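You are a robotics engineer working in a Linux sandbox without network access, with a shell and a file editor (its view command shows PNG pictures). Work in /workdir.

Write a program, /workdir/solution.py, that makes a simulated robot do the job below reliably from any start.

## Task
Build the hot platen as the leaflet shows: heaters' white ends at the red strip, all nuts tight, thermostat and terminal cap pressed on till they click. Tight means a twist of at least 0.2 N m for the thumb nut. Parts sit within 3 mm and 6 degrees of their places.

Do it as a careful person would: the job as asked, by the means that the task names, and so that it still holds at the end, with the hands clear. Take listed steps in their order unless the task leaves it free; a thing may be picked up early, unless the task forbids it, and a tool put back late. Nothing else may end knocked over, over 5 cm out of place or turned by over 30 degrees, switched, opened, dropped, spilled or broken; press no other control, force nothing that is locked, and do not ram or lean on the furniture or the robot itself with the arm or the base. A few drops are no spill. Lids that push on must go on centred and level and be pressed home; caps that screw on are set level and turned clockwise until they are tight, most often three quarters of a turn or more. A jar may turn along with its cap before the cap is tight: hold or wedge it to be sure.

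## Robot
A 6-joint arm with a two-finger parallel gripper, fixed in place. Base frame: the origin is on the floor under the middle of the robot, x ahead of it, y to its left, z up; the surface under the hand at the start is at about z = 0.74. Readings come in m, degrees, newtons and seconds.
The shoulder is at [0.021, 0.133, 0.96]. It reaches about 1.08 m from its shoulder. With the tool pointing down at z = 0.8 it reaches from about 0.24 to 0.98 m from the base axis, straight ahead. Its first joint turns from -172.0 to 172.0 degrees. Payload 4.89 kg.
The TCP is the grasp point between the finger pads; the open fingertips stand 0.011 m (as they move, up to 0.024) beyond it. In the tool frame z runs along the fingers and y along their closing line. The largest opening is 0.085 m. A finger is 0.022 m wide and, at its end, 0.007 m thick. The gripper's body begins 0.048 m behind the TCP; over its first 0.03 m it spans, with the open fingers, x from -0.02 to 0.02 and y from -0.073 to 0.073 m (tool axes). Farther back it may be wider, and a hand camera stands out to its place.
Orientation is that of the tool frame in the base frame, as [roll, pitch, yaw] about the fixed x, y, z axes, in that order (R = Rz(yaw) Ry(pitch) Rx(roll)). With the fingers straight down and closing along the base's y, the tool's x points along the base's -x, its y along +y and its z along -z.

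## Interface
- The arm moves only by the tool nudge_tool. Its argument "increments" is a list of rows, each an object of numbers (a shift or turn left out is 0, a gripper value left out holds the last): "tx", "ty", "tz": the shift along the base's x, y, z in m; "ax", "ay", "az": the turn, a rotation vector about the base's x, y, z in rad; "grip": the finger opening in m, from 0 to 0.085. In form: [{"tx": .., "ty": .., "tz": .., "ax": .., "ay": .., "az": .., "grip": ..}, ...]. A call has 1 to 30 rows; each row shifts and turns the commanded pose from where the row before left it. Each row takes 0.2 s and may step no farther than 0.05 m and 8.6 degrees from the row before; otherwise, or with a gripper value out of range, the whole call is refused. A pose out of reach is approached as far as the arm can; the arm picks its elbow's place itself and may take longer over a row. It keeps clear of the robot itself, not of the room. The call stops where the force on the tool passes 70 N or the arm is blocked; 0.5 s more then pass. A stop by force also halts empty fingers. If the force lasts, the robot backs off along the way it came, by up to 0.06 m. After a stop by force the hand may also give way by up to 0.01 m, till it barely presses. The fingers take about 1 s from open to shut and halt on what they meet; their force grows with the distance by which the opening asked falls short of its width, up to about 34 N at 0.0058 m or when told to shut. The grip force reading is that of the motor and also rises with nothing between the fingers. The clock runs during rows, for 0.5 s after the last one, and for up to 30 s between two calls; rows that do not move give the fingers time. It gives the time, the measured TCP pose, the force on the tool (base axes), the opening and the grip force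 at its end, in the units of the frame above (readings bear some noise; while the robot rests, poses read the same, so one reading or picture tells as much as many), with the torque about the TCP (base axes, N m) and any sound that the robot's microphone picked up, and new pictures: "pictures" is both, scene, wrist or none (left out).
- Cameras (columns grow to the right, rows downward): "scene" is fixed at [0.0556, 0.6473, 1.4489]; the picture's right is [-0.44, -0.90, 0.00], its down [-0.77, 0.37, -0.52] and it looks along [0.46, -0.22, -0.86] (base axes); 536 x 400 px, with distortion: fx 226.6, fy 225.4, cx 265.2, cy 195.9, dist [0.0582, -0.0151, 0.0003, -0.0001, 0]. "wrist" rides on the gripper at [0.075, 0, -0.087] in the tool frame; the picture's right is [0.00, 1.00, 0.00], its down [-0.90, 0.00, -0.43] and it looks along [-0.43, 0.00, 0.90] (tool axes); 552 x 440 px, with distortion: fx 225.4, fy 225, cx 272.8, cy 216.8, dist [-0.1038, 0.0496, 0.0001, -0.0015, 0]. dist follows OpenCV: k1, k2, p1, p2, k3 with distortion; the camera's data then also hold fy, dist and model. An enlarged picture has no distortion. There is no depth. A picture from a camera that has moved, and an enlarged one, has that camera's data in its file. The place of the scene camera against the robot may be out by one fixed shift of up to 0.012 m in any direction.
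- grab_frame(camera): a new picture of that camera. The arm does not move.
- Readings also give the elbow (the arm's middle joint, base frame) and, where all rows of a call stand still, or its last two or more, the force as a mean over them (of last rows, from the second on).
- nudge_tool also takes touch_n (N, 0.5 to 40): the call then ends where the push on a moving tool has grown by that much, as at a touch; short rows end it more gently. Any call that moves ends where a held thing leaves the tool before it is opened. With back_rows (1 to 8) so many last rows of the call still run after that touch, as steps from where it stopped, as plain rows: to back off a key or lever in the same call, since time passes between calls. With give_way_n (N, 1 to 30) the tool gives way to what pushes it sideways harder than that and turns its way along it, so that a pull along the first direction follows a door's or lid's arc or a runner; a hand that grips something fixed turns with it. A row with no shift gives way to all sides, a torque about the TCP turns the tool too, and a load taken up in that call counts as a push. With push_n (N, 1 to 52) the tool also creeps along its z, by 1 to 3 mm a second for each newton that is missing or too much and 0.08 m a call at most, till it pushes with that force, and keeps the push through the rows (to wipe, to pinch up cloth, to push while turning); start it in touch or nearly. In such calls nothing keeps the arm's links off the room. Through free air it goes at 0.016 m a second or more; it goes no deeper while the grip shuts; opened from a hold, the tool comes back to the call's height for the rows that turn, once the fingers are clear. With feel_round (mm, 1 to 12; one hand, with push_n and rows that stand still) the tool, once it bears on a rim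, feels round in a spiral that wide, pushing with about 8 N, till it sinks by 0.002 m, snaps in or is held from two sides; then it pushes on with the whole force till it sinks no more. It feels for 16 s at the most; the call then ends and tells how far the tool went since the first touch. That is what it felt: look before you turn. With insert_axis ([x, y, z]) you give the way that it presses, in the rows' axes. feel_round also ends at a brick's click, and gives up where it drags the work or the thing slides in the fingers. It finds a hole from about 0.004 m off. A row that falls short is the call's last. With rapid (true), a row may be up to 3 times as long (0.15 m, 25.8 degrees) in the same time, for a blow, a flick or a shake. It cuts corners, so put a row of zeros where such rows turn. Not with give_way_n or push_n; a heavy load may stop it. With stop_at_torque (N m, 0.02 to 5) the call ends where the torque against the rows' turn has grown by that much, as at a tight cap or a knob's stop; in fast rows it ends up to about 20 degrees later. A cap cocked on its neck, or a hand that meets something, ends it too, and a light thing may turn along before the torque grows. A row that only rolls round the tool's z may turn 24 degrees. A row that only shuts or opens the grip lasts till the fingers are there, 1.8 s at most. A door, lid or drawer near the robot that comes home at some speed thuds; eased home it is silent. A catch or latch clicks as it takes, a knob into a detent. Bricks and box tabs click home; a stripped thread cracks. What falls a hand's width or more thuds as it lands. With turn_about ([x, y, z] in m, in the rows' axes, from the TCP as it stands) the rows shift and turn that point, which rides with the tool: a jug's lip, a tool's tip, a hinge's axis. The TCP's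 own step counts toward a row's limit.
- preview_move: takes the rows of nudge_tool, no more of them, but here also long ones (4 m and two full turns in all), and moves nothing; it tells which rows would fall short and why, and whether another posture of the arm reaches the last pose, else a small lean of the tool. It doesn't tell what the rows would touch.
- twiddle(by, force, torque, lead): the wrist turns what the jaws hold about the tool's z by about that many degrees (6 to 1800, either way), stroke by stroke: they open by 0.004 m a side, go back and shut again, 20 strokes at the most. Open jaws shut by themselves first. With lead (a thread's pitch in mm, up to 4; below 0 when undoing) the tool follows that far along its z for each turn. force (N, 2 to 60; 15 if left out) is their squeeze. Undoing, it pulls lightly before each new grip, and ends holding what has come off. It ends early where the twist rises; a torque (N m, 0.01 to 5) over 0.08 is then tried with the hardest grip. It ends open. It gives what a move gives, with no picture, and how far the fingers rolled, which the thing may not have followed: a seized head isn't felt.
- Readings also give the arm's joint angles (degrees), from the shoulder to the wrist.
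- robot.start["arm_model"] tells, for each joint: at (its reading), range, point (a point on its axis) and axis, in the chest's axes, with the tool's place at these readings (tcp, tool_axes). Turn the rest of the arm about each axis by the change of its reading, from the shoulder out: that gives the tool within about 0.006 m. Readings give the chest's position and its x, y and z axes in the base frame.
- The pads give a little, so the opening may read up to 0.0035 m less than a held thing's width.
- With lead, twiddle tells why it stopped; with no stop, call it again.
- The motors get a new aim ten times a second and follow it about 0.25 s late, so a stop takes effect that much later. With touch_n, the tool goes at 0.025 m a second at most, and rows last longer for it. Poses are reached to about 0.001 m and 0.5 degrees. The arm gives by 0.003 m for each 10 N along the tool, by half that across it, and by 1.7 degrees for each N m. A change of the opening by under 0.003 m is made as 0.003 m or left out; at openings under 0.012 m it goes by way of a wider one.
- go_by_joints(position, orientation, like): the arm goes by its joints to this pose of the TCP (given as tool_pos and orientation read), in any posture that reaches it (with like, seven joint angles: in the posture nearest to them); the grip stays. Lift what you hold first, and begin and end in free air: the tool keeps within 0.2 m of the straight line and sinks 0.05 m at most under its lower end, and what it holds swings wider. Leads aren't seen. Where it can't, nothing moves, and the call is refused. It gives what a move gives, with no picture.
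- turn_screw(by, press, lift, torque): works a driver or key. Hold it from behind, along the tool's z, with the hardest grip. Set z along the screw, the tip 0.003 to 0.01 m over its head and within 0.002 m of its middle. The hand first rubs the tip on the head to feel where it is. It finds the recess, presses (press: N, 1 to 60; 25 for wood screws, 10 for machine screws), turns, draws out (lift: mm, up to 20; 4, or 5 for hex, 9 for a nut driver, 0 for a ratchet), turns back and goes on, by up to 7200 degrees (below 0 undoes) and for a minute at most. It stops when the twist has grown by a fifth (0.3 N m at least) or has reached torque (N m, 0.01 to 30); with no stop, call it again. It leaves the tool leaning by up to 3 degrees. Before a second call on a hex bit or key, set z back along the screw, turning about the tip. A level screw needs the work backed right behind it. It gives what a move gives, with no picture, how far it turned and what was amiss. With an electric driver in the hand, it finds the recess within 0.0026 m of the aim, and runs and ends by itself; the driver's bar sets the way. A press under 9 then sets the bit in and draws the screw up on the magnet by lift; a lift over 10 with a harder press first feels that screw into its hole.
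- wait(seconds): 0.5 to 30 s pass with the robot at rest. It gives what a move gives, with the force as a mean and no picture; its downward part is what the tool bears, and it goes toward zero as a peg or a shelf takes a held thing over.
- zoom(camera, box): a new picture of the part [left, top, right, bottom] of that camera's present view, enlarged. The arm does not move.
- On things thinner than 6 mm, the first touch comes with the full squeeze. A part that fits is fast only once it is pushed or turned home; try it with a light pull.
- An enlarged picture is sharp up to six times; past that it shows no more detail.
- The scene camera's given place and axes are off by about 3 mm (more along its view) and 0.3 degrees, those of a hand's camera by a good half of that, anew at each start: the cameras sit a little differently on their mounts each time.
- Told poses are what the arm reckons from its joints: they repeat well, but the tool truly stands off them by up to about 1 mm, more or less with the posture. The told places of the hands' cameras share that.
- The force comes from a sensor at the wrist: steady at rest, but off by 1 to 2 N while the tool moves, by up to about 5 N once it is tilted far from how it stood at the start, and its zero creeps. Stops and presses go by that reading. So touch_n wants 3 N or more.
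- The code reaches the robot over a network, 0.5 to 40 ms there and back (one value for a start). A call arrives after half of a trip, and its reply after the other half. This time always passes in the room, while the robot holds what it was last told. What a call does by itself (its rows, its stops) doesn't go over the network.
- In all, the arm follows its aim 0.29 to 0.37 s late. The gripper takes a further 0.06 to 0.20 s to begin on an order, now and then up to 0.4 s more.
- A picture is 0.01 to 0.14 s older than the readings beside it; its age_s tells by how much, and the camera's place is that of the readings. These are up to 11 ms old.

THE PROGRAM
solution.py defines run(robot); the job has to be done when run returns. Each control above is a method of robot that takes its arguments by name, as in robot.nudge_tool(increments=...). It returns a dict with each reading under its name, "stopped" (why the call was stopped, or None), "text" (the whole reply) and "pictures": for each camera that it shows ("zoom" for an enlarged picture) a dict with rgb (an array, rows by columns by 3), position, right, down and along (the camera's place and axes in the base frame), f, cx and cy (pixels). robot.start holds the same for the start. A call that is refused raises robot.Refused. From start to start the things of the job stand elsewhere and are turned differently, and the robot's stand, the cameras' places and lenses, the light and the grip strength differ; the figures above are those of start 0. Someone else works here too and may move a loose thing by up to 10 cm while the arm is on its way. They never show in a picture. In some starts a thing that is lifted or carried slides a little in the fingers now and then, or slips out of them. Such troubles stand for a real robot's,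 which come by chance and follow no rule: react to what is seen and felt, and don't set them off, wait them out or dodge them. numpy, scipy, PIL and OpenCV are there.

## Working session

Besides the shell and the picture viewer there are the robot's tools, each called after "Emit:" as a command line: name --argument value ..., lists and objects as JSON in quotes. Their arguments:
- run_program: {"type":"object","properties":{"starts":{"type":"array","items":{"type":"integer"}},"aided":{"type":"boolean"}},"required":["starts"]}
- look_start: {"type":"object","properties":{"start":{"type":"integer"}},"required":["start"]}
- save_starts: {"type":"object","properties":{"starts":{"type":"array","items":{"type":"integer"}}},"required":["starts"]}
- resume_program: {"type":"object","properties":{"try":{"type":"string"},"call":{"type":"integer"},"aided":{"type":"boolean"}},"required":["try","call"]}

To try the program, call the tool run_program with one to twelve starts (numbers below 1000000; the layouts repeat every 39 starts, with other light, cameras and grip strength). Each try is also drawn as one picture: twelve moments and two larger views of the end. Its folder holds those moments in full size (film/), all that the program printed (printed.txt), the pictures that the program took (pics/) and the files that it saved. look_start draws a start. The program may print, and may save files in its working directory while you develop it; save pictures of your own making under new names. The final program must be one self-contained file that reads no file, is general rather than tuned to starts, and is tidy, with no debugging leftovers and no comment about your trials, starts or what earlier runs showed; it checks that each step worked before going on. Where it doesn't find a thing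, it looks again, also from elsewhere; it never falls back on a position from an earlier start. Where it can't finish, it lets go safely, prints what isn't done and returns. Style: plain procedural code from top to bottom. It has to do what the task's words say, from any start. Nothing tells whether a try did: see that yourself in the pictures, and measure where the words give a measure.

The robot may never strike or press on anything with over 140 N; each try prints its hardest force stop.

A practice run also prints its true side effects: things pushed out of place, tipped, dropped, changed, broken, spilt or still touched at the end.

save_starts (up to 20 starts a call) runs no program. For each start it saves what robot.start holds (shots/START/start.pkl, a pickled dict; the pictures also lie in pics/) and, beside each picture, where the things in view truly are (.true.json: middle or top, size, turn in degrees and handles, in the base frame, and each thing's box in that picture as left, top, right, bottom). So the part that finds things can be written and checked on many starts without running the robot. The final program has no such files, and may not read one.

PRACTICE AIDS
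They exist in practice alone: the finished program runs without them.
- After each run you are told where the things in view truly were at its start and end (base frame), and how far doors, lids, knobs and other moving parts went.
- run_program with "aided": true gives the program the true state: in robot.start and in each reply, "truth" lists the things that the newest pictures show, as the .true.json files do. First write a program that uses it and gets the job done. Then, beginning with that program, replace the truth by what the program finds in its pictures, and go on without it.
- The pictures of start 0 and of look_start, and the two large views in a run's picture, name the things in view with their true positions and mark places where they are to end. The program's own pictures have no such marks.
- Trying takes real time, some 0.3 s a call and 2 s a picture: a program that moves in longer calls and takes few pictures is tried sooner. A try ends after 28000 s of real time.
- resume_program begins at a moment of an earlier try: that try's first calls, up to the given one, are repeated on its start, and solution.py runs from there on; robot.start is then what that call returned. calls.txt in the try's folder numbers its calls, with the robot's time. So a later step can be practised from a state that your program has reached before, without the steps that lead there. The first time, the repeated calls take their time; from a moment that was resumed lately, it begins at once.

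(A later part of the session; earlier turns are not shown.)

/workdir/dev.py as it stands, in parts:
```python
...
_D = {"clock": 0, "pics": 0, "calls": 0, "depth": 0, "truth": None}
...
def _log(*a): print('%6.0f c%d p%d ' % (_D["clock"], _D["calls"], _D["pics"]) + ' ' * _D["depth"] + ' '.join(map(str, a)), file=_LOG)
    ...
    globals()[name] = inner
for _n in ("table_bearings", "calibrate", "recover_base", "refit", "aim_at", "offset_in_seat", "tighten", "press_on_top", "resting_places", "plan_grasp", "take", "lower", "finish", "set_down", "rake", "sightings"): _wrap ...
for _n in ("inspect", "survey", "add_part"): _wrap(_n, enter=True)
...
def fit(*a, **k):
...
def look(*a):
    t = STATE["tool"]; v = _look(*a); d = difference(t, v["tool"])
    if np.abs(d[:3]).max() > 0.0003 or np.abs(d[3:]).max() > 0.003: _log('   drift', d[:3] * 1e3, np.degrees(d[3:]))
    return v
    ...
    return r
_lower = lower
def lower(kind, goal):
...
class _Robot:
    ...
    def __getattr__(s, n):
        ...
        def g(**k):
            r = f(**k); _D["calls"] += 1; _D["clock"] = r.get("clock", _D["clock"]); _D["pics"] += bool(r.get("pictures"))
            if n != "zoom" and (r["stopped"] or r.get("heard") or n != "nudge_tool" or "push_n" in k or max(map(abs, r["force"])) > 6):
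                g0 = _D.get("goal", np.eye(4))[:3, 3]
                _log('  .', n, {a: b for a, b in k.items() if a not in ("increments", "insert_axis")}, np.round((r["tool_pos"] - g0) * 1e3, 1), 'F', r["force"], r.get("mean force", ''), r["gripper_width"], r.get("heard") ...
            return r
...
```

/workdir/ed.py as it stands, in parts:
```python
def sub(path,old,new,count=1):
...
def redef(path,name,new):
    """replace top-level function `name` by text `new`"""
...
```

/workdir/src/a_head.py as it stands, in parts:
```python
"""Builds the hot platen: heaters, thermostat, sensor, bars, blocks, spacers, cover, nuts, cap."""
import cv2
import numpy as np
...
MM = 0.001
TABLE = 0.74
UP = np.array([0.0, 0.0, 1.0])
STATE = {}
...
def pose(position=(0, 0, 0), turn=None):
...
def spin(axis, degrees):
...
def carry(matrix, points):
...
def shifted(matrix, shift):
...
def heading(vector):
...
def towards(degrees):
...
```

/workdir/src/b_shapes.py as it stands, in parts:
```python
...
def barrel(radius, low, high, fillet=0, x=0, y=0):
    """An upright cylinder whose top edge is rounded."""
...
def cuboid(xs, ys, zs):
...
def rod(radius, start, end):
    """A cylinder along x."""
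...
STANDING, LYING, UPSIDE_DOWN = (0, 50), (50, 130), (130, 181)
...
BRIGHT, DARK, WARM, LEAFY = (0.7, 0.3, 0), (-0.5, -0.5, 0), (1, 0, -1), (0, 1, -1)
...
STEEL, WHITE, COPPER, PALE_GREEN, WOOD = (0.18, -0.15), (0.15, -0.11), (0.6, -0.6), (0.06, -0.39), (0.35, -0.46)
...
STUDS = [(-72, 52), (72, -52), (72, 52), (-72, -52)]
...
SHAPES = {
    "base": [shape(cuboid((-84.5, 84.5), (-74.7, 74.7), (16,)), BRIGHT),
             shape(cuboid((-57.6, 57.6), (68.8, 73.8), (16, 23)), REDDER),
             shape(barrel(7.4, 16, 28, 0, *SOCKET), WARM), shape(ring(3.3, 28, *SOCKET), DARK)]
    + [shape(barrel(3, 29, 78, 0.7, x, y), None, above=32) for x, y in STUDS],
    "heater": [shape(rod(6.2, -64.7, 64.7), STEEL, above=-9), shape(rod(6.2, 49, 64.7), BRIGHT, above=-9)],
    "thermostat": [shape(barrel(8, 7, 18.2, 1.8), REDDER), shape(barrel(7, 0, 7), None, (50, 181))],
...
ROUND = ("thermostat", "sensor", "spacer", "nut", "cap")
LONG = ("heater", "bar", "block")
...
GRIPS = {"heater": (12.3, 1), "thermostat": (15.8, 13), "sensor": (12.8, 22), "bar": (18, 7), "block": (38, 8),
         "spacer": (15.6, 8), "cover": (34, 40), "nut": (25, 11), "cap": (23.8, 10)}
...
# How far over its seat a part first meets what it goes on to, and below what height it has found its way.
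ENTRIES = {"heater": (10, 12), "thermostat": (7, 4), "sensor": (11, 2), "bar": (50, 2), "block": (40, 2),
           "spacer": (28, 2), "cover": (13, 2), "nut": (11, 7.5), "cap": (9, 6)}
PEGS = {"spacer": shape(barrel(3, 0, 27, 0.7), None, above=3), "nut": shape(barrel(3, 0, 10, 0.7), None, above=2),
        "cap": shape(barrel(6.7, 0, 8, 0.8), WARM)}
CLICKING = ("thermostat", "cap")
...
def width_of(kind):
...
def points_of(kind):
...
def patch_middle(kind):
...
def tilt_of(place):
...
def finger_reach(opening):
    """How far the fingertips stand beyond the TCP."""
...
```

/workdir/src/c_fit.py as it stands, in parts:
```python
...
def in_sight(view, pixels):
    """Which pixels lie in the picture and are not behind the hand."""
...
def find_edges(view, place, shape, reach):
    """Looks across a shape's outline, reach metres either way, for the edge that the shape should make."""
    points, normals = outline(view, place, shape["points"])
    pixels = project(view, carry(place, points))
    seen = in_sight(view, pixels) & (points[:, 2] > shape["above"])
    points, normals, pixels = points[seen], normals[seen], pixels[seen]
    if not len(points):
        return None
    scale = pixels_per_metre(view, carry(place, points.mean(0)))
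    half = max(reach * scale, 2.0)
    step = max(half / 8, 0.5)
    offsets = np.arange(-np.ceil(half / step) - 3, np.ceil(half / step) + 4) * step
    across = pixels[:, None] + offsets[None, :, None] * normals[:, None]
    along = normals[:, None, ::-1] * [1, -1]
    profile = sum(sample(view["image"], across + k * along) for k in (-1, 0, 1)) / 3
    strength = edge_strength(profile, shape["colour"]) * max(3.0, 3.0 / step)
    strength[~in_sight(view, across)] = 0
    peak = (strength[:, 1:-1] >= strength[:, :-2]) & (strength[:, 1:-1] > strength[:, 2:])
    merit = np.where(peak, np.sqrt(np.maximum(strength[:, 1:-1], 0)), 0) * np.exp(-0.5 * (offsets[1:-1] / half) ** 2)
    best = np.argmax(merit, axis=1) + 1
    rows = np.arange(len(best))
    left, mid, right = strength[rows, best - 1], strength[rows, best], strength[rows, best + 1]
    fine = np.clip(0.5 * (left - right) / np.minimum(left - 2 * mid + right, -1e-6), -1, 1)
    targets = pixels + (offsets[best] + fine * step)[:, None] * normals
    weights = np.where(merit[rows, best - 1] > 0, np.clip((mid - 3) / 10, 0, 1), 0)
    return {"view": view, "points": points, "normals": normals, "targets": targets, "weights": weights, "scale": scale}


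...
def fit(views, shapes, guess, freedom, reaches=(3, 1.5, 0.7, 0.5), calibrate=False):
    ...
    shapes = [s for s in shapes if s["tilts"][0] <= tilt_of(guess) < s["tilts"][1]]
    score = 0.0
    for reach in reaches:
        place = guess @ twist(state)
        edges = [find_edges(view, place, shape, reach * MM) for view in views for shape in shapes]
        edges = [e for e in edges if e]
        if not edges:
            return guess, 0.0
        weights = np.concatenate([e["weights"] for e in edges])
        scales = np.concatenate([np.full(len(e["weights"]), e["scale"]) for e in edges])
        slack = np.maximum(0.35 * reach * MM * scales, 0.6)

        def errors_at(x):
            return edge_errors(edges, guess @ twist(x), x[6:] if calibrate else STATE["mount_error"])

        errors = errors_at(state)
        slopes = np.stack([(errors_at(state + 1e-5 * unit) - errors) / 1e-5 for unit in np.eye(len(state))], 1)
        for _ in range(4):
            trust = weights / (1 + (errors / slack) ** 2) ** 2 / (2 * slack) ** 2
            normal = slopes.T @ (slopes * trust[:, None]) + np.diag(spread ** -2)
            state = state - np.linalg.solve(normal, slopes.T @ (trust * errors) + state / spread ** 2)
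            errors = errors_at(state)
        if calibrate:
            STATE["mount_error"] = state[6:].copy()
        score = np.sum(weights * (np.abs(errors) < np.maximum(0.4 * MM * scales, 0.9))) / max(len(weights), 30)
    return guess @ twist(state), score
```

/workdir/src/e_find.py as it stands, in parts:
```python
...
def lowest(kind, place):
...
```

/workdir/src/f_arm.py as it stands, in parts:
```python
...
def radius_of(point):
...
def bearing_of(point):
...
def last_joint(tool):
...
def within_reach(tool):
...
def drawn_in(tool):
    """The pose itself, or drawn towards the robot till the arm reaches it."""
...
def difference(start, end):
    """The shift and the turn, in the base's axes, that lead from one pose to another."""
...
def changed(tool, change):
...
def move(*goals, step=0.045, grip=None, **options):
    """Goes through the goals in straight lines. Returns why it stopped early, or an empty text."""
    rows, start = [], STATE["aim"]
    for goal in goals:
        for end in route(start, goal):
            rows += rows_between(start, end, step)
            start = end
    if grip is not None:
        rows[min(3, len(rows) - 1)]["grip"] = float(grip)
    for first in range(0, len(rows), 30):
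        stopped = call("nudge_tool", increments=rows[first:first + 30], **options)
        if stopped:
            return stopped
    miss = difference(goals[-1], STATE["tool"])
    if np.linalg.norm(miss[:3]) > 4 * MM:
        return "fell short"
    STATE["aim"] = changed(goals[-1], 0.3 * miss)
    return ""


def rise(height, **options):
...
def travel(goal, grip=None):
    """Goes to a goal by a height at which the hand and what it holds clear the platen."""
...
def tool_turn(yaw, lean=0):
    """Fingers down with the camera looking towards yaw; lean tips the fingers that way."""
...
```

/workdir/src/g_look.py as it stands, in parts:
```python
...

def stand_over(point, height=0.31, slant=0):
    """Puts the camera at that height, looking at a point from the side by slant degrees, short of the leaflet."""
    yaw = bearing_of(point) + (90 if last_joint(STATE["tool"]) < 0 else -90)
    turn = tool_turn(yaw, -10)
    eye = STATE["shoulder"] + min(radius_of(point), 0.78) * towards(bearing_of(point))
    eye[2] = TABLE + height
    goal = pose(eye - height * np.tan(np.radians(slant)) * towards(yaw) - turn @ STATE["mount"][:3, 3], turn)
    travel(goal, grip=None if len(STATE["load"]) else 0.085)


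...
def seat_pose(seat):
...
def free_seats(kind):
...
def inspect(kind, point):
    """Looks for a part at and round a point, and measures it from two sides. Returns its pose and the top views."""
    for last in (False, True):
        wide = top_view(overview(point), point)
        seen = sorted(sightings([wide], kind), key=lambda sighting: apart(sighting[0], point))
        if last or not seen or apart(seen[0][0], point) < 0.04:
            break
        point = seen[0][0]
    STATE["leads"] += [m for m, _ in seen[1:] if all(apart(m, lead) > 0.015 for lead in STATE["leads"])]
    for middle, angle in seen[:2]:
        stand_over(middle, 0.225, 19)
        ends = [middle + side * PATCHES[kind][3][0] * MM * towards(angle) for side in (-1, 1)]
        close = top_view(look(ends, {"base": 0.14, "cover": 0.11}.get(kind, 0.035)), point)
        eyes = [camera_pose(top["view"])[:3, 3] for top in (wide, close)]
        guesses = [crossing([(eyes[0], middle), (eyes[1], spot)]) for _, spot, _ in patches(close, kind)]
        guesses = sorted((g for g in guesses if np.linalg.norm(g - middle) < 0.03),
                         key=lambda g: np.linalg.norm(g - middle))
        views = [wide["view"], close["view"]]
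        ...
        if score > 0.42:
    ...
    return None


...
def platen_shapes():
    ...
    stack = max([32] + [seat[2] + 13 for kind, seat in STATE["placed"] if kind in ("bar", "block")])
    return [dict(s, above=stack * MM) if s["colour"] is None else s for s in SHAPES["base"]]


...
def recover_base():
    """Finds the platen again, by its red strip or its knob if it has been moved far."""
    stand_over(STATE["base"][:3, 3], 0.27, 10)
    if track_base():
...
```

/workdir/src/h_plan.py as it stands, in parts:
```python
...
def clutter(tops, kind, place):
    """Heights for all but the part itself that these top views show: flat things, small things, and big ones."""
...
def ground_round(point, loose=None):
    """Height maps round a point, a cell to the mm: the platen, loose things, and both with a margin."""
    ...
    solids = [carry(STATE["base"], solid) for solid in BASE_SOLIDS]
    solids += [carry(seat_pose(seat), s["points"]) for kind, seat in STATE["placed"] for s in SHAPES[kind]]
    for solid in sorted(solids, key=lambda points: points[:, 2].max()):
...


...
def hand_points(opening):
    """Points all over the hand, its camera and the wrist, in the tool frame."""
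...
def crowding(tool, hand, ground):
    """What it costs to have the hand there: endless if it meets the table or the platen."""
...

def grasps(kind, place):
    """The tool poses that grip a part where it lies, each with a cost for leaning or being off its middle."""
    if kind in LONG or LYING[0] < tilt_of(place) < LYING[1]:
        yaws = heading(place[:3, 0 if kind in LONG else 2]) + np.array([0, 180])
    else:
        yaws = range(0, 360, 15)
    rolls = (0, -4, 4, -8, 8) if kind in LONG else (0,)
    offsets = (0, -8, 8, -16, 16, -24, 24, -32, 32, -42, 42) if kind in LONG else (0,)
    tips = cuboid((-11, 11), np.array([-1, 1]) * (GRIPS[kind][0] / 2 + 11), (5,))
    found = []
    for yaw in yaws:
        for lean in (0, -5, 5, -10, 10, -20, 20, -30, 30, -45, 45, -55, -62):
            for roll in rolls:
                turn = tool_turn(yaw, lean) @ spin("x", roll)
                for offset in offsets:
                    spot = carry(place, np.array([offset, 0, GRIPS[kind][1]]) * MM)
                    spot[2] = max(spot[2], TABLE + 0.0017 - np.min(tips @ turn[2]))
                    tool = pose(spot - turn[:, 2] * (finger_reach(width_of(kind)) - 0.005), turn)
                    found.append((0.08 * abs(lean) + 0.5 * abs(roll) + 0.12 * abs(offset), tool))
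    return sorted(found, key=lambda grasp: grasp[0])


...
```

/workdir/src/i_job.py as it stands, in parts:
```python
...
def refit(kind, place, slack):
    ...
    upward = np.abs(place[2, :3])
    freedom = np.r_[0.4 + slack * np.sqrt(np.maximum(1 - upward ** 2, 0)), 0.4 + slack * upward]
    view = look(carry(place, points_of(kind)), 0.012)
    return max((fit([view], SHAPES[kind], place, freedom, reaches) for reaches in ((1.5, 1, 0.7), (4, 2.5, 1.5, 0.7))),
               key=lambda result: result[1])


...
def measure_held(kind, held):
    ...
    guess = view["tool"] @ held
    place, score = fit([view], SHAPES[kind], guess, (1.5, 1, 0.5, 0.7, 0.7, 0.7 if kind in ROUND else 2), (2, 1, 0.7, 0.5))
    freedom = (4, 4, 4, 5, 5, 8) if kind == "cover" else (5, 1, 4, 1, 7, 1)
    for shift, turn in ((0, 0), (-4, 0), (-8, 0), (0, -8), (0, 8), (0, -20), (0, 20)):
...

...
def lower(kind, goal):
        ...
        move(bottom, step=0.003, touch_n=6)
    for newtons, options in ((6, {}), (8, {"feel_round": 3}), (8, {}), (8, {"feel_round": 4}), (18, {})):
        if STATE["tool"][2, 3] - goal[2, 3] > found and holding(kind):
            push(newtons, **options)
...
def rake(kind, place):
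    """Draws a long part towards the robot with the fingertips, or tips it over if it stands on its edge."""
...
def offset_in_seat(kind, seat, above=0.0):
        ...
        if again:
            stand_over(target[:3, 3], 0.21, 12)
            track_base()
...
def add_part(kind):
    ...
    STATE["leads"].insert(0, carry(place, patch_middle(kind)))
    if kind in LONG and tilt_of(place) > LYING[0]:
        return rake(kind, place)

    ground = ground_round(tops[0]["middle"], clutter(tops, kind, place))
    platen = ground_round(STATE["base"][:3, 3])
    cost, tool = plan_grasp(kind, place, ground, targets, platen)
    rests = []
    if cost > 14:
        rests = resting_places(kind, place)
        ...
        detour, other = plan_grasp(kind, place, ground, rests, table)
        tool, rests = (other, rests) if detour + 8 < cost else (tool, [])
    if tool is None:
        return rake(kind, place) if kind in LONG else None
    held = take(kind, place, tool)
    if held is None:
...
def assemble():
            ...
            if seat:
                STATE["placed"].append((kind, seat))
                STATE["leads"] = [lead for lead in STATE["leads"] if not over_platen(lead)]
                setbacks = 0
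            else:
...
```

View /workdir/pics/m1.png

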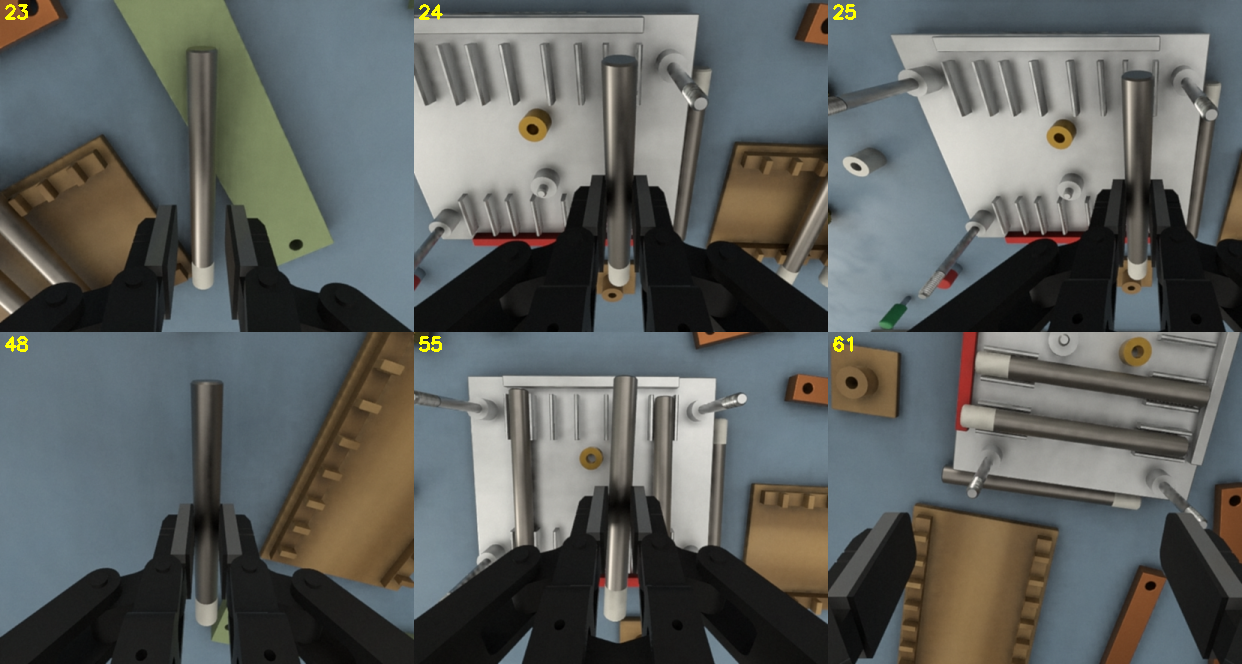

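```bash
cd /workdir && python - <<'E'
from ed import *
# shapes: half-space filter, edge slop
redef('src/b_shapes.py','shape','''
def shape(points, colour, tilts=(0, 181), beyond=(UP, -99), blur=0.1):
    """A convex outline that shows at these tilts of its part, and beyond a plane (normal, distance).

    Colour None takes any edge; blur is how much wider or narrower the outline may seem.
    """
    return {"points": points, "colour": colour, "tilts": tilts, "beyond": beyond, "blur": blur * MM}
''')
sub('src/b_shapes.py','''None, above=32) for x, y in STUDS]''','''None, beyond=(UP, 32)) for x, y in STUDS]''')
sub('src/b_shapes.py','''    "heater": [shape(rod(6.2, -64.7, 64.7), STEEL, above=-9), shape(rod(6.2, 49, 64.7), BRIGHT, above=-9)],''',
'''    "heater": [shape(rod(6.2, 49, 64.7), BRIGHT, blur=0.3), shape(rod(6.2, -64.7, -50), None, beyond=((-1, 0, 0), 64)),
               shape(rod(6.2, -64.7, 64.7), STEEL, blur=0.5)],''')
sub('src/b_shapes.py','''PEGS = {"spacer": shape(barrel(3, 0, 27, 0.7), None, above=3), "nut": shape(barrel(3, 0, 10, 0.7), None, above=2),
        "cap": shape(barrel(6.7, 0, 8, 0.8), WARM)}''','''PEGS = {"spacer": shape(barrel(3, 0, 27, 0.7), None, beyond=(UP, 3)),
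        "nut": shape(barrel(3, 0, 10, 0.7), None, beyond=(UP, 2)), "cap": shape(barrel(6.7, 0, 8, 0.8), WARM)}''')
sub('src/b_shapes.py','''"heater": (10, 12)''','''"heater": (10, 2)''')
sub('src/g_look.py','''dict(s, above=stack * MM)''','''dict(s, beyond=(UP, stack))''')
f='src/c_fit.py'
sub(f,'''    seen = in_sight(view, pixels) & (points[:, 2] > shape["above"])''','''    seen = in_sight(view, pixels) & (points @ shape["beyond"][0] > shape["beyond"][1] * MM)''')
sub(f,'''    return {"view": view, "points": points, "normals": normals, "targets": targets, "weights": weights, "scale": scale}''',
'''    return {"view": view, "points": points, "normals": normals, "targets": targets, "weights": weights, "scale": scale,
            "blur": shape["blur"] * scale}''')
sub(f,'''        weights = np.concatenate([e["weights"] for e in edges])
        scales = np.concatenate([np.full(len(e["weights"]), e["scale"]) for e in edges])
''','''        counts = [len(e["weights"]) for e in edges]
        weights = np.concatenate([e["weights"] for e in edges])
        scales = np.repeat([e["scale"] for e in edges], counts)
        blurs = np.repeat(np.diag([e["blur"] for e in edges]), counts, axis=0)
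''')
sub(f,'''        errors = errors_at(state)
        slopes = np.stack([(errors_at(state + 1e-5 * unit) - errors) / 1e-5 for unit in np.eye(len(state))], 1)
        for _ in range(4):
            trust = weights / (1 + (errors / slack) ** 2) ** 2 / (2 * slack) ** 2
            normal = slopes.T @ (slopes * trust[:, None]) + np.diag(spread ** -2)
            state = state - np.linalg.solve(normal, slopes.T @ (trust * errors) + state / spread ** 2)
            errors = errors_at(state)
''','''        errors = errors_at(state)
        slopes = np.stack([(errors_at(state + 1e-5 * axis) - errors) / 1e-5 for axis in np.eye(len(state))], 1)
        slopes = np.hstack([slopes, blurs])
        unknowns, priors = np.r_[state, np.zeros(len(edges))], np.r_[spread, np.ones(len(edges))] ** -2
        for _ in range(4):
            trust = weights / (1 + (errors / slack) ** 2) ** 2 / (2 * slack) ** 2
            normal = slopes.T @ (slopes * trust[:, None]) + np.diag(priors)
            unknowns = unknowns - np.linalg.solve(normal, slopes.T @ (trust * errors) + unknowns * priors)
            state = unknowns[:len(spread)]
            errors = errors_at(state) + blurs @ unknowns[len(spread):]
''')
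f='src/f_arm.py'
sub(f,'''    for first in range(0, len(rows), 30):''','''    rows += [{}] * (0 if options else 2)
    for first in range(0, len(rows), 30):''')
f='src/g_look.py'
redef(f,'stand_over','''
def stand_over(point, height=0.31, aside=0, across=None):
    """Puts the camera that high over a point, short of the leaflet, and aside (across that heading, if given)."""
    bearing = bearing_of(point)
    yaw = bearing + (90 if last_joint(STATE["tool"]) < 0 else -90)
    way = towards(yaw if across is None else across + 90)
    way *= -np.sign(way @ (towards(yaw) + towards(bearing)))
    eye = STATE["shoulder"] + min(radius_of(point), 0.78) * towards(bearing) + aside * way
    eye[2] = TABLE + height
    turn = tool_turn(yaw, -10)
    travel(pose(eye - turn @ STATE["mount"][:3, 3], turn), grip=None if len(STATE["load"]) else 0.085)
''')
sub(f,'''stand_over(middle, 0.225, 19)''','''stand_over(middle, 0.225, 0.08, angle if kind in LONG else None)''')
sub(f,'''stand_over(STATE["base"][:3, 3], 0.27, 10)''','''stand_over(STATE["base"][:3, 3], 0.27, 0.04)''',2)
sub('src/i_job.py','''stand_over(target[:3, 3], 0.21, 12)''','''stand_over(target[:3, 3], 0.23, 0.04)''')
f='src/h_plan.py'
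sub(f,'''    solids += [carry(seat_pose(seat), s["points"]) for kind, seat in STATE["placed"] for s in SHAPES[kind]]''',
'''    solids += [carry(seat_pose(seat), s["points"] * (1, 0.5 if kind == "heater" else 1, 1))
               for kind, seat in STATE["placed"] for s in SHAPES[kind]]''')
redef(f,'grasps','''
def grasps(kind, place):
    """The tool poses that grip a part where it lies, each with a cost for leaning or being off its middle."""
    if kind in LONG or LYING[0] < tilt_of(place) < LYING[1]:
        yaws = heading(place[:3, 0 if kind in LONG else 2]) + np.array([0, 180])
    else:
        yaws = range(0, 360, 15)
    rolls = (0, -4, 4, -8, 8) if kind in LONG else (0,)
    offsets = (0, -8, 8, -16, 16, -24, 24, -32, 32, -42, 42) if kind in LONG else (0, -3, 3, -6, 6)
    tips = cuboid((-11, 11), np.array([-1, 1]) * (GRIPS[kind][0] / 2 + 11), (5,))
    found = []
    for yaw, lean, roll in product(yaws, (0, -5, 5, -10, 10, -20, 20, -30, 30, -45, 45, -55, -62), rolls):
        turn = tool_turn(yaw, lean) @ spin("x", roll)
        for offset in offsets:
            spot = carry(place, GRIPS[kind][1] * MM * UP) + offset * MM * towards(yaw)
            spot[2] = max(spot[2], TABLE + 0.0017 - np.min(tips @ turn[2]))
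            tool = pose(spot - turn[:, 2] * (finger_reach(width_of(kind)) - 0.005), turn)
            found.append((0.08 * abs(lean) + 0.6 * abs(roll) + 5 * abs(offset) / offsets[-1], tool))
    return sorted(found, key=lambda grasp: grasp[0])
''')
s=open('/workdir/'+f).read()
s+='''

def plan_shove(kind, place, ground, way, length, height):
    """The best stroke of the shut fingers that moves a long part along a level way: (cost, first pose, last pose)."""
    points = carry(place, points_of(kind))
    middle = carry(place, patch_middle(kind))
    behind = middle + (np.min((points - middle) @ way) - 0.012) * way
    hand, best = hand_points(0), (np.inf, None, None)
    for swing, lean, side in product((0, -8, 8, -16, 16, 90, -90, 180), (0, -20, -45, -55), (0, -4, 4, -8, 8)):
        turn = tool_turn(heading(way) + swing, lean)
        tips = cuboid((-11, 11), (-7, 7), (24,)) @ turn.T
        spot = behind + side * MM * np.cross(UP, way) - np.max(tips @ way) * way
        spot[2] = TABLE + height - tips[:, 2].min()
        stroke = [pose(spot + share * (length + 0.012) * way, turn) for share in np.linspace(0, 1, 5)]
        cost = 0.08 * abs(lean) + 0.3 * abs(side)
        if cost < best[0] and within_reach(stroke[0]) and within_reach(stroke[-1]):
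            cost += abs(last_joint(stroke[0])) / 100 + sum(crowding(tool, hand, ground) for tool in stroke)
            best = min(best, (cost, stroke[0], stroke[-1]), key=lambda plan: plan[0])
    return best
'''
open('/workdir/'+f,'w').write(s)
sub('src/a_head.py','''import cv2''','''from itertools import product

import cv2''')
f='src/i_job.py'
redef(f,'rake','''
def shove(kind, place, ground):
    """Tips a long part over if it stands on its edge, draws it in if it is far, else slides it out lengthways."""
    middle = carry(place, patch_middle(kind))
    along = towards(heading(place[:3, 0]))
    across = np.cross(UP, along)
    low = lowest(kind, place)
    if tilt_of(place) > LYING[0]:
        strokes = [(side * across, 0.022, low + width_of(kind) - 0.005) for side in (1, -1)]
    elif radius_of(middle) > 0.9:
        strokes = [(-np.sign(across @ towards(bearing_of(middle))) * across, 0.06, low + 0.003)]
    else:
        sides = sorted((1, -1), key=lambda side: side * along @ (STATE["base"][:3, 3] - middle))
        strokes = [(side * along, 0.06, low + 0.004) for side in sides]
    plans = [plan_shove(kind, place, ground, *stroke) for stroke in strokes]
    _, first, last = min((cost + 30 * number, *poses) for number, (cost, *poses) in enumerate(plans) if poses[0] is not None) if any(p[1] is not None for p in plans) else (0, None, None)
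    if first is None or travel(drawn_in(shifted(first, 0.035 * UP)), grip=0):
        return
    if not move(first, step=0.005, touch_n=7):
        move(last, step=0.005, touch_n=6)
        move(changed(STATE["aim"], 0.08 * difference(last, first)))
    rise(0.04)
''')
sub(f,'''    plans = [plan_shove(kind, place, ground, *stroke) for stroke in strokes]
    _, first, last = min((cost + 30 * number, *poses) for number, (cost, *poses) in enumerate(plans) if poses[0] is not None) if any(p[1] is not None for p in plans) else (0, None, None)
''','''    plans = [plan_shove(kind, place, ground, *stroke) for stroke in strokes]
    _, first, last = plans[np.argmin([plan[0] + 30 * number for number, plan in enumerate(plans)])]
''')
sub(f,'''    if kind in LONG and tilt_of(place) > LYING[0]:
        return rake(kind, place)

    ground = ground_round(tops[0]["middle"], clutter(tops, kind, place))
''','''    ground = ground_round(tops[0]["middle"], clutter(tops, kind, place))
    if kind in LONG and tilt_of(place) > LYING[0]:
        return shove(kind, place, ground)

''')
sub(f,'''        tool, rests = (other, rests) if detour + 8 < cost else (tool, [])
    if tool is None:
        return rake(kind, place) if kind in LONG else None
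''','''        cost, tool, rests = (detour, other, rests) if detour + 8 < cost else (cost, tool, [])
    if kind in LONG and (cost > 50 or len(STATE["failed"]) % 4 == 3):
        STATE["failed"].clear()
        return shove(kind, place, ground)
    if tool is None:
        return None
''')
sub(f,'''                STATE["placed"].append((kind, seat))
''','''                STATE["placed"].append((kind, seat))
                STATE["failed"].clear()
''')
sub(f,'''    freedom = np.r_[0.4 + slack * np.sqrt(np.maximum(1 - upward ** 2, 0)), 0.4 + slack * upward]
''','''    freedom = np.r_[0.4 + slack * np.sqrt(np.maximum(1 - upward ** 2, 0)), 0.4 + slack * upward]
    freedom[2] += kind == "heater"
''')
sub(f,'''    place, score = fit([view], SHAPES[kind], guess, (1.5, 1, 0.5, 0.7, 0.7, 0.7 if kind in ROUND else 2), (2, 1, 0.7, 0.5))
''','''    freedom = (1.5, 1, 1 if kind == "heater" else 0.5, 0.7, 0.7, 0 if kind in ROUND else 2)
    place, score = fit([view], SHAPES[kind], guess, freedom, (3, 2, 1, 0.7, 0.5))
''')
sub(f,'''    for newtons, options in ((6, {}), (8, {"feel_round": 3}), (8, {}), (8, {"feel_round": 4}), (18, {})):
''','''    pushes = (5, {}), (8, {"feel_round": 3}), (8, {}), (8, {"feel_round": 4}), (18, {})
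    for newtons, options in pushes[:1 if kind == "heater" else None]:
''')
sub('dev.py','"rake"','"shove"')
s=open('/workdir/dev.py').read()
s=s.replace('''            if n != "zoom" and''','''            if n == "zoom": _D["truth"] = r.get("truth")
            if n != "zoom" and''')
s=s.replace('''_lower = lower''','''_NAMES = {'cartridge heater': 'heater', 'heat sensor': 'sensor', 'copper clamp bar': 'bar', 'insulating block': 'block', 'platen cover': 'cover', 'white spacer': 'spacer', 'safety thermostat': 'thermostat', 'terminal cap': 'cap', 'thumb nut': 'nut'}
_MID = dict(heater=0, sensor=14.5, bar=5, block=6, cover=27.5, spacer=7, thermostat=9, cap=9, nut=7.5)
_CASES = []
def _truth(kind, place):
    if place is None or kind not in _MID: return None
    c = carry(place, [0, 0, _MID[kind] * MM]); T = [t for t in _D["truth"] or [] if _NAMES.get(t["name"]) == kind]
    t = min(T, key=lambda t: np.linalg.norm(c - t["centre"]), default=None)
    if t and np.linalg.norm(c - t["centre"]) < 0.04:
        _log('    vs truth', np.round((c - t["centre"]) * 1e3, 1), 'tilt', t.get("tilt"), '%.1f' % tilt_of(place)); return t
def _case(name, place_of):
    fn = globals()[name]
    def inner(*a, **k):
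        before = dict(tool=STATE["tool"], base=STATE.get("base"), p0=_D["pics"]); r = fn(*a, **k)
        place = place_of(a, r)
        _CASES.append(dict(name=name, args=a, result=r if name != "inspect" else r and r[0], pic=_D["pics"], truth=_truth(a[0], place), mount=STATE["mount"], mount_error=STATE["mount_error"], opening=STATE["opening"], tint=STATE["table_tint"], placed=list(STATE["placed"]), base_after=STATE.get("base"), **before))
        _pickle.dump(_CASES, open("cases.pkl", "wb")); return r
    globals()[name] = inner
_case("inspect", lambda a, r: r and r[0]); _case("refit", lambda a, r: r[0]); _case("measure_held", lambda a, r: STATE["tool"] @ r)
_case("offset_in_seat", lambda a, r: None if r is None else seat_pose(a[1]) @ r); _case("aim_at", lambda a, r: None)
_lower = lower''')
s=s.replace('"refit", "aim_at", "offset_in_seat"','"refit", "offset_in_seat"').replace("> 0.0003 or","> 0.0004 or")
open('/workdir/dev.py','w').write(s)
E
cat > stop_nut.py <<'E'

_add = add_part
def add_part(kind):
    if kind == "nut" and len(free_seats("nut")) < 4: raise SystemExit
    return _add(kind)
E
./build.sh dev
```

```text
1511 solution.py
```

Emit:
run_program --starts '[2,1,0]' --aided true

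```text
start 2: the program ran to its end; ended at 270 s after 198 calls; force stops 0; side effects: none; picture: runs/017_start2/film.png
truly, at the start (base frame, m): cartridge heater middle [0.345, 0.748, 0.757], turned -71.0 degrees; cartridge heater middle [0.414, 0.683, 0.758], turned -47.0 degrees; cartridge heater middle [0.439, 0.657, 0.758], turned -47.0 degrees; cartridge heater middle [0.478, 0.565, 0.746], turned 135.0 degrees; heat sensor middle [0.801, 0.473, 0.754], turned 162.0 degrees; copper clamp bar middle [0.334, 0.505, 0.745], turned 149.0 degrees; insulating block middle [0.315, 0.758, 0.746], turned 43.0 degrees; copper clamp bar middle [0.33, 0.604, 0.745], turned -52.0 degrees; insulating block middle [0.163, 0.805, 0.746], turned -162.0 degrees; platen cover middle [0.819, 0.236, 0.767], turned -41.0 degrees; white spacer middle [0.556, 0.723, 0.747], turned -8.0 degrees; white spacer middle [0.418, 0.397, 0.747], turned -76.0 degrees; white spacer middle [0.618, 0.253, 0.747], turned -97.0 degrees; white spacer middle [0.642, 0.388, 0.747], turned 47.0 degrees; safety thermostat middle [0.72, 0.486, 0.749], turned 69.0 degrees; terminal cap middle [0.676, 0.189, 0.749], turned -50.0 degrees
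truly, at the end (base frame, m): cartridge heater middle [0.496, 0.522, 0.762], turned -45.0 degrees; cartridge heater middle [0.565, 0.454, 0.762], turned -45.0 degrees; cartridge heater middle [0.517, 0.5, 0.762], turned -45.0 degrees; cartridge heater middle [0.496, 0.582, 0.746], turned 135.0 degrees; copper clamp bar middle [0.334, 0.505, 0.745], turned 149.0 degrees; insulating block middle [0.316, 0.757, 0.746], turned 43.0 degrees; copper clamp bar middle [0.33, 0.604, 0.745], turned -52.0 degrees; insulating block middle [0.163, 0.805, 0.746], turned -162.0 degrees; white spacer middle [0.556, 0.723, 0.747], turned -8.0 degrees; white spacer middle [0.418, 0.397, 0.747], turned -76.0 degrees; white spacer middle [0.618, 0.253, 0.747], turned -97.0 degrees; white spacer middle [0.642, 0.388, 0.747], turned 47.0 degrees; safety thermostat middle [0.72, 0.486, 0.749], turned 69.0 degrees; thumb nut middle [0.615, 0.342, 0.747], turned 14.0 degrees; thumb nut middle [0.541, 0.318, 0.747], turned 131.0 degrees; thumb nut middle [0.493, 0.351, 0.747], turned 108.0 degrees
Not done: heater (1), thermostat (1), sensor (1), bar (2), block (2), spacer (4), cover (1), nut (4), cap (1)

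start 1: the program ran to its end; ended at 1034 s after 635 calls; force stops 0; side effects: none; picture: runs/017_start1/film.png
truly, at the start (base frame, m): cartridge heater middle [0.463, 0.704, 0.75], turned -179.0 degrees; cartridge heater middle [0.483, 0.616, 0.758], turned -53.0 degrees; cartridge heater middle [0.504, 0.587, 0.758], turned -53.0 degrees; cartridge heater middle [0.526, 0.558, 0.758], turned -53.0 degrees; heat sensor middle [0.457, 0.433, 0.754], turned 39.0 degrees; copper clamp bar middle [0.387, 0.52, 0.745], turned -39.0 degrees; insulating block middle [0.387, 0.683, 0.746], turned 41.0 degrees; copper clamp bar middle [0.391, 0.388, 0.745], turned 119.0 degrees; insulating block middle [0.378, 0.872, 0.746], turned 175.0 degrees; platen cover middle [0.918, 0.156, 0.767], turned 75.0 degrees; white spacer middle [0.781, 0.286, 0.747], turned 84.0 degrees; white spacer middle [0.769, 0.441, 0.747], turned -165.0 degrees; white spacer middle [0.626, 0.646, 0.747], turned -113.0 degrees; white spacer middle [0.726, 0.277, 0.747], turned 42.0 degrees; safety thermostat middle [0.767, 0.507, 0.749], turned -173.0 degrees; terminal cap middle [0.641, 0.125, 0.749], turned 9.0 degrees
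truly, at the end (base frame, m): cartridge heater middle [0.565, 0.455, 0.762], turned -45.0 degrees; cartridge heater middle [0.61, 0.407, 0.762], turned -45.0 degrees; cartridge heater middle [0.587, 0.434, 0.762], turned -45.0 degrees; cartridge heater middle [0.632, 0.386, 0.762], turned -46.0 degrees; copper clamp bar middle [0.561, 0.385, 0.774], turned -45.0 degrees; insulating block middle [0.479, 0.771, 0.746], turned 45.0 degrees; copper clamp bar middle [0.635, 0.458, 0.774], turned 134.0 degrees; insulating block middle [0.636, 0.458, 0.785], turned 134.0 degrees; platen cover middle [0.918, 0.156, 0.767], turned 75.0 degrees; white spacer middle [0.626, 0.646, 0.747], turned -113.0 degrees; safety thermostat middle [0.613, 0.435, 0.775], turned 171.0 degrees; terminal cap middle [0.641, 0.125, 0.749], turned 9.0 degrees; thumb nut middle [0.507, 0.304, 0.747], turned -75.0 degrees; thumb nut middle [0.666, 0.219, 0.747], turned 16.0 degrees; thumb nut middle [0.72, 0.37, 0.747], turned -113.0 degrees; thumb nut middle [0.788, 0.393, 0.747], turned -168.0 degrees
Not done: block (1), spacer (4), cover (1), nut (4), cap (1)

start 0: the program ran to its end; ended at 1452 s after 579 calls; force stops 0; side effects: none; picture: runs/017_start0/film.png
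truly, at the start (base frame, m): cartridge heater middle [0.315, 0.697, 0.75], turned 104.0 degrees; cartridge heater middle [0.414, 0.706, 0.758], turned -22.0 degrees; cartridge heater middle [0.448, 0.693, 0.758], turned -22.0 degrees; cartridge heater middle [0.481, 0.68, 0.758], turned -22.0 degrees; heat sensor middle [0.658, 0.707, 0.754], turned 56.0 degrees; copper clamp bar middle [0.155, 0.851, 0.745], turned 36.0 degrees; insulating block middle [0.488, 0.829, 0.746], turned -46.0 degrees; copper clamp bar middle [0.339, 0.516, 0.745], turned 154.0 degrees; insulating block middle [0.33, 0.875, 0.746], turned 41.0 degrees; platen cover middle [0.904, 0.37, 0.767], turned -76.0 degrees; white spacer middle [0.457, 0.464, 0.747], turned 151.0 degrees; white spacer middle [0.556, 0.733, 0.747], turned 144.0 degrees; white spacer middle [0.714, 0.579, 0.747], turned -91.0 degrees; safety thermostat middle [0.657, 0.577, 0.749], turned -93.0 degrees; terminal cap middle [0.718, 0.192, 0.749], turned -112.0 degrees; thumb nut middle [0.527, 0.393, 0.747], turned 17.0 degrees
truly, at the end (base frame, m): platen cover middle [0.566, 0.523, 0.808], turned -47.0 degrees; terminal cap middle [0.607, 0.561, 0.822], turned -83.0 degrees; thumb nut middle [0.653, 0.506, 0.815], turned -7.0 degrees; thumb nut middle [0.555, 0.612, 0.815], turned 149.0 degrees; thumb nut middle [0.479, 0.541, 0.815], turned 67.0 degrees; thumb nut middle [0.577, 0.436, 0.815], turned -55.0 degrees; heater plate middle [0.566, 0.524, 0.78], turned -47.0 degrees; sensor stand middle [0.633, 0.647, 0.75], turned -45.0 degrees; leaflet middle [0.796, 0.757, 0.873], turned -43.0 degrees; heater stand middle [0.431, 0.7, 0.749], turned -22.0 degrees
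The platen is built.
```

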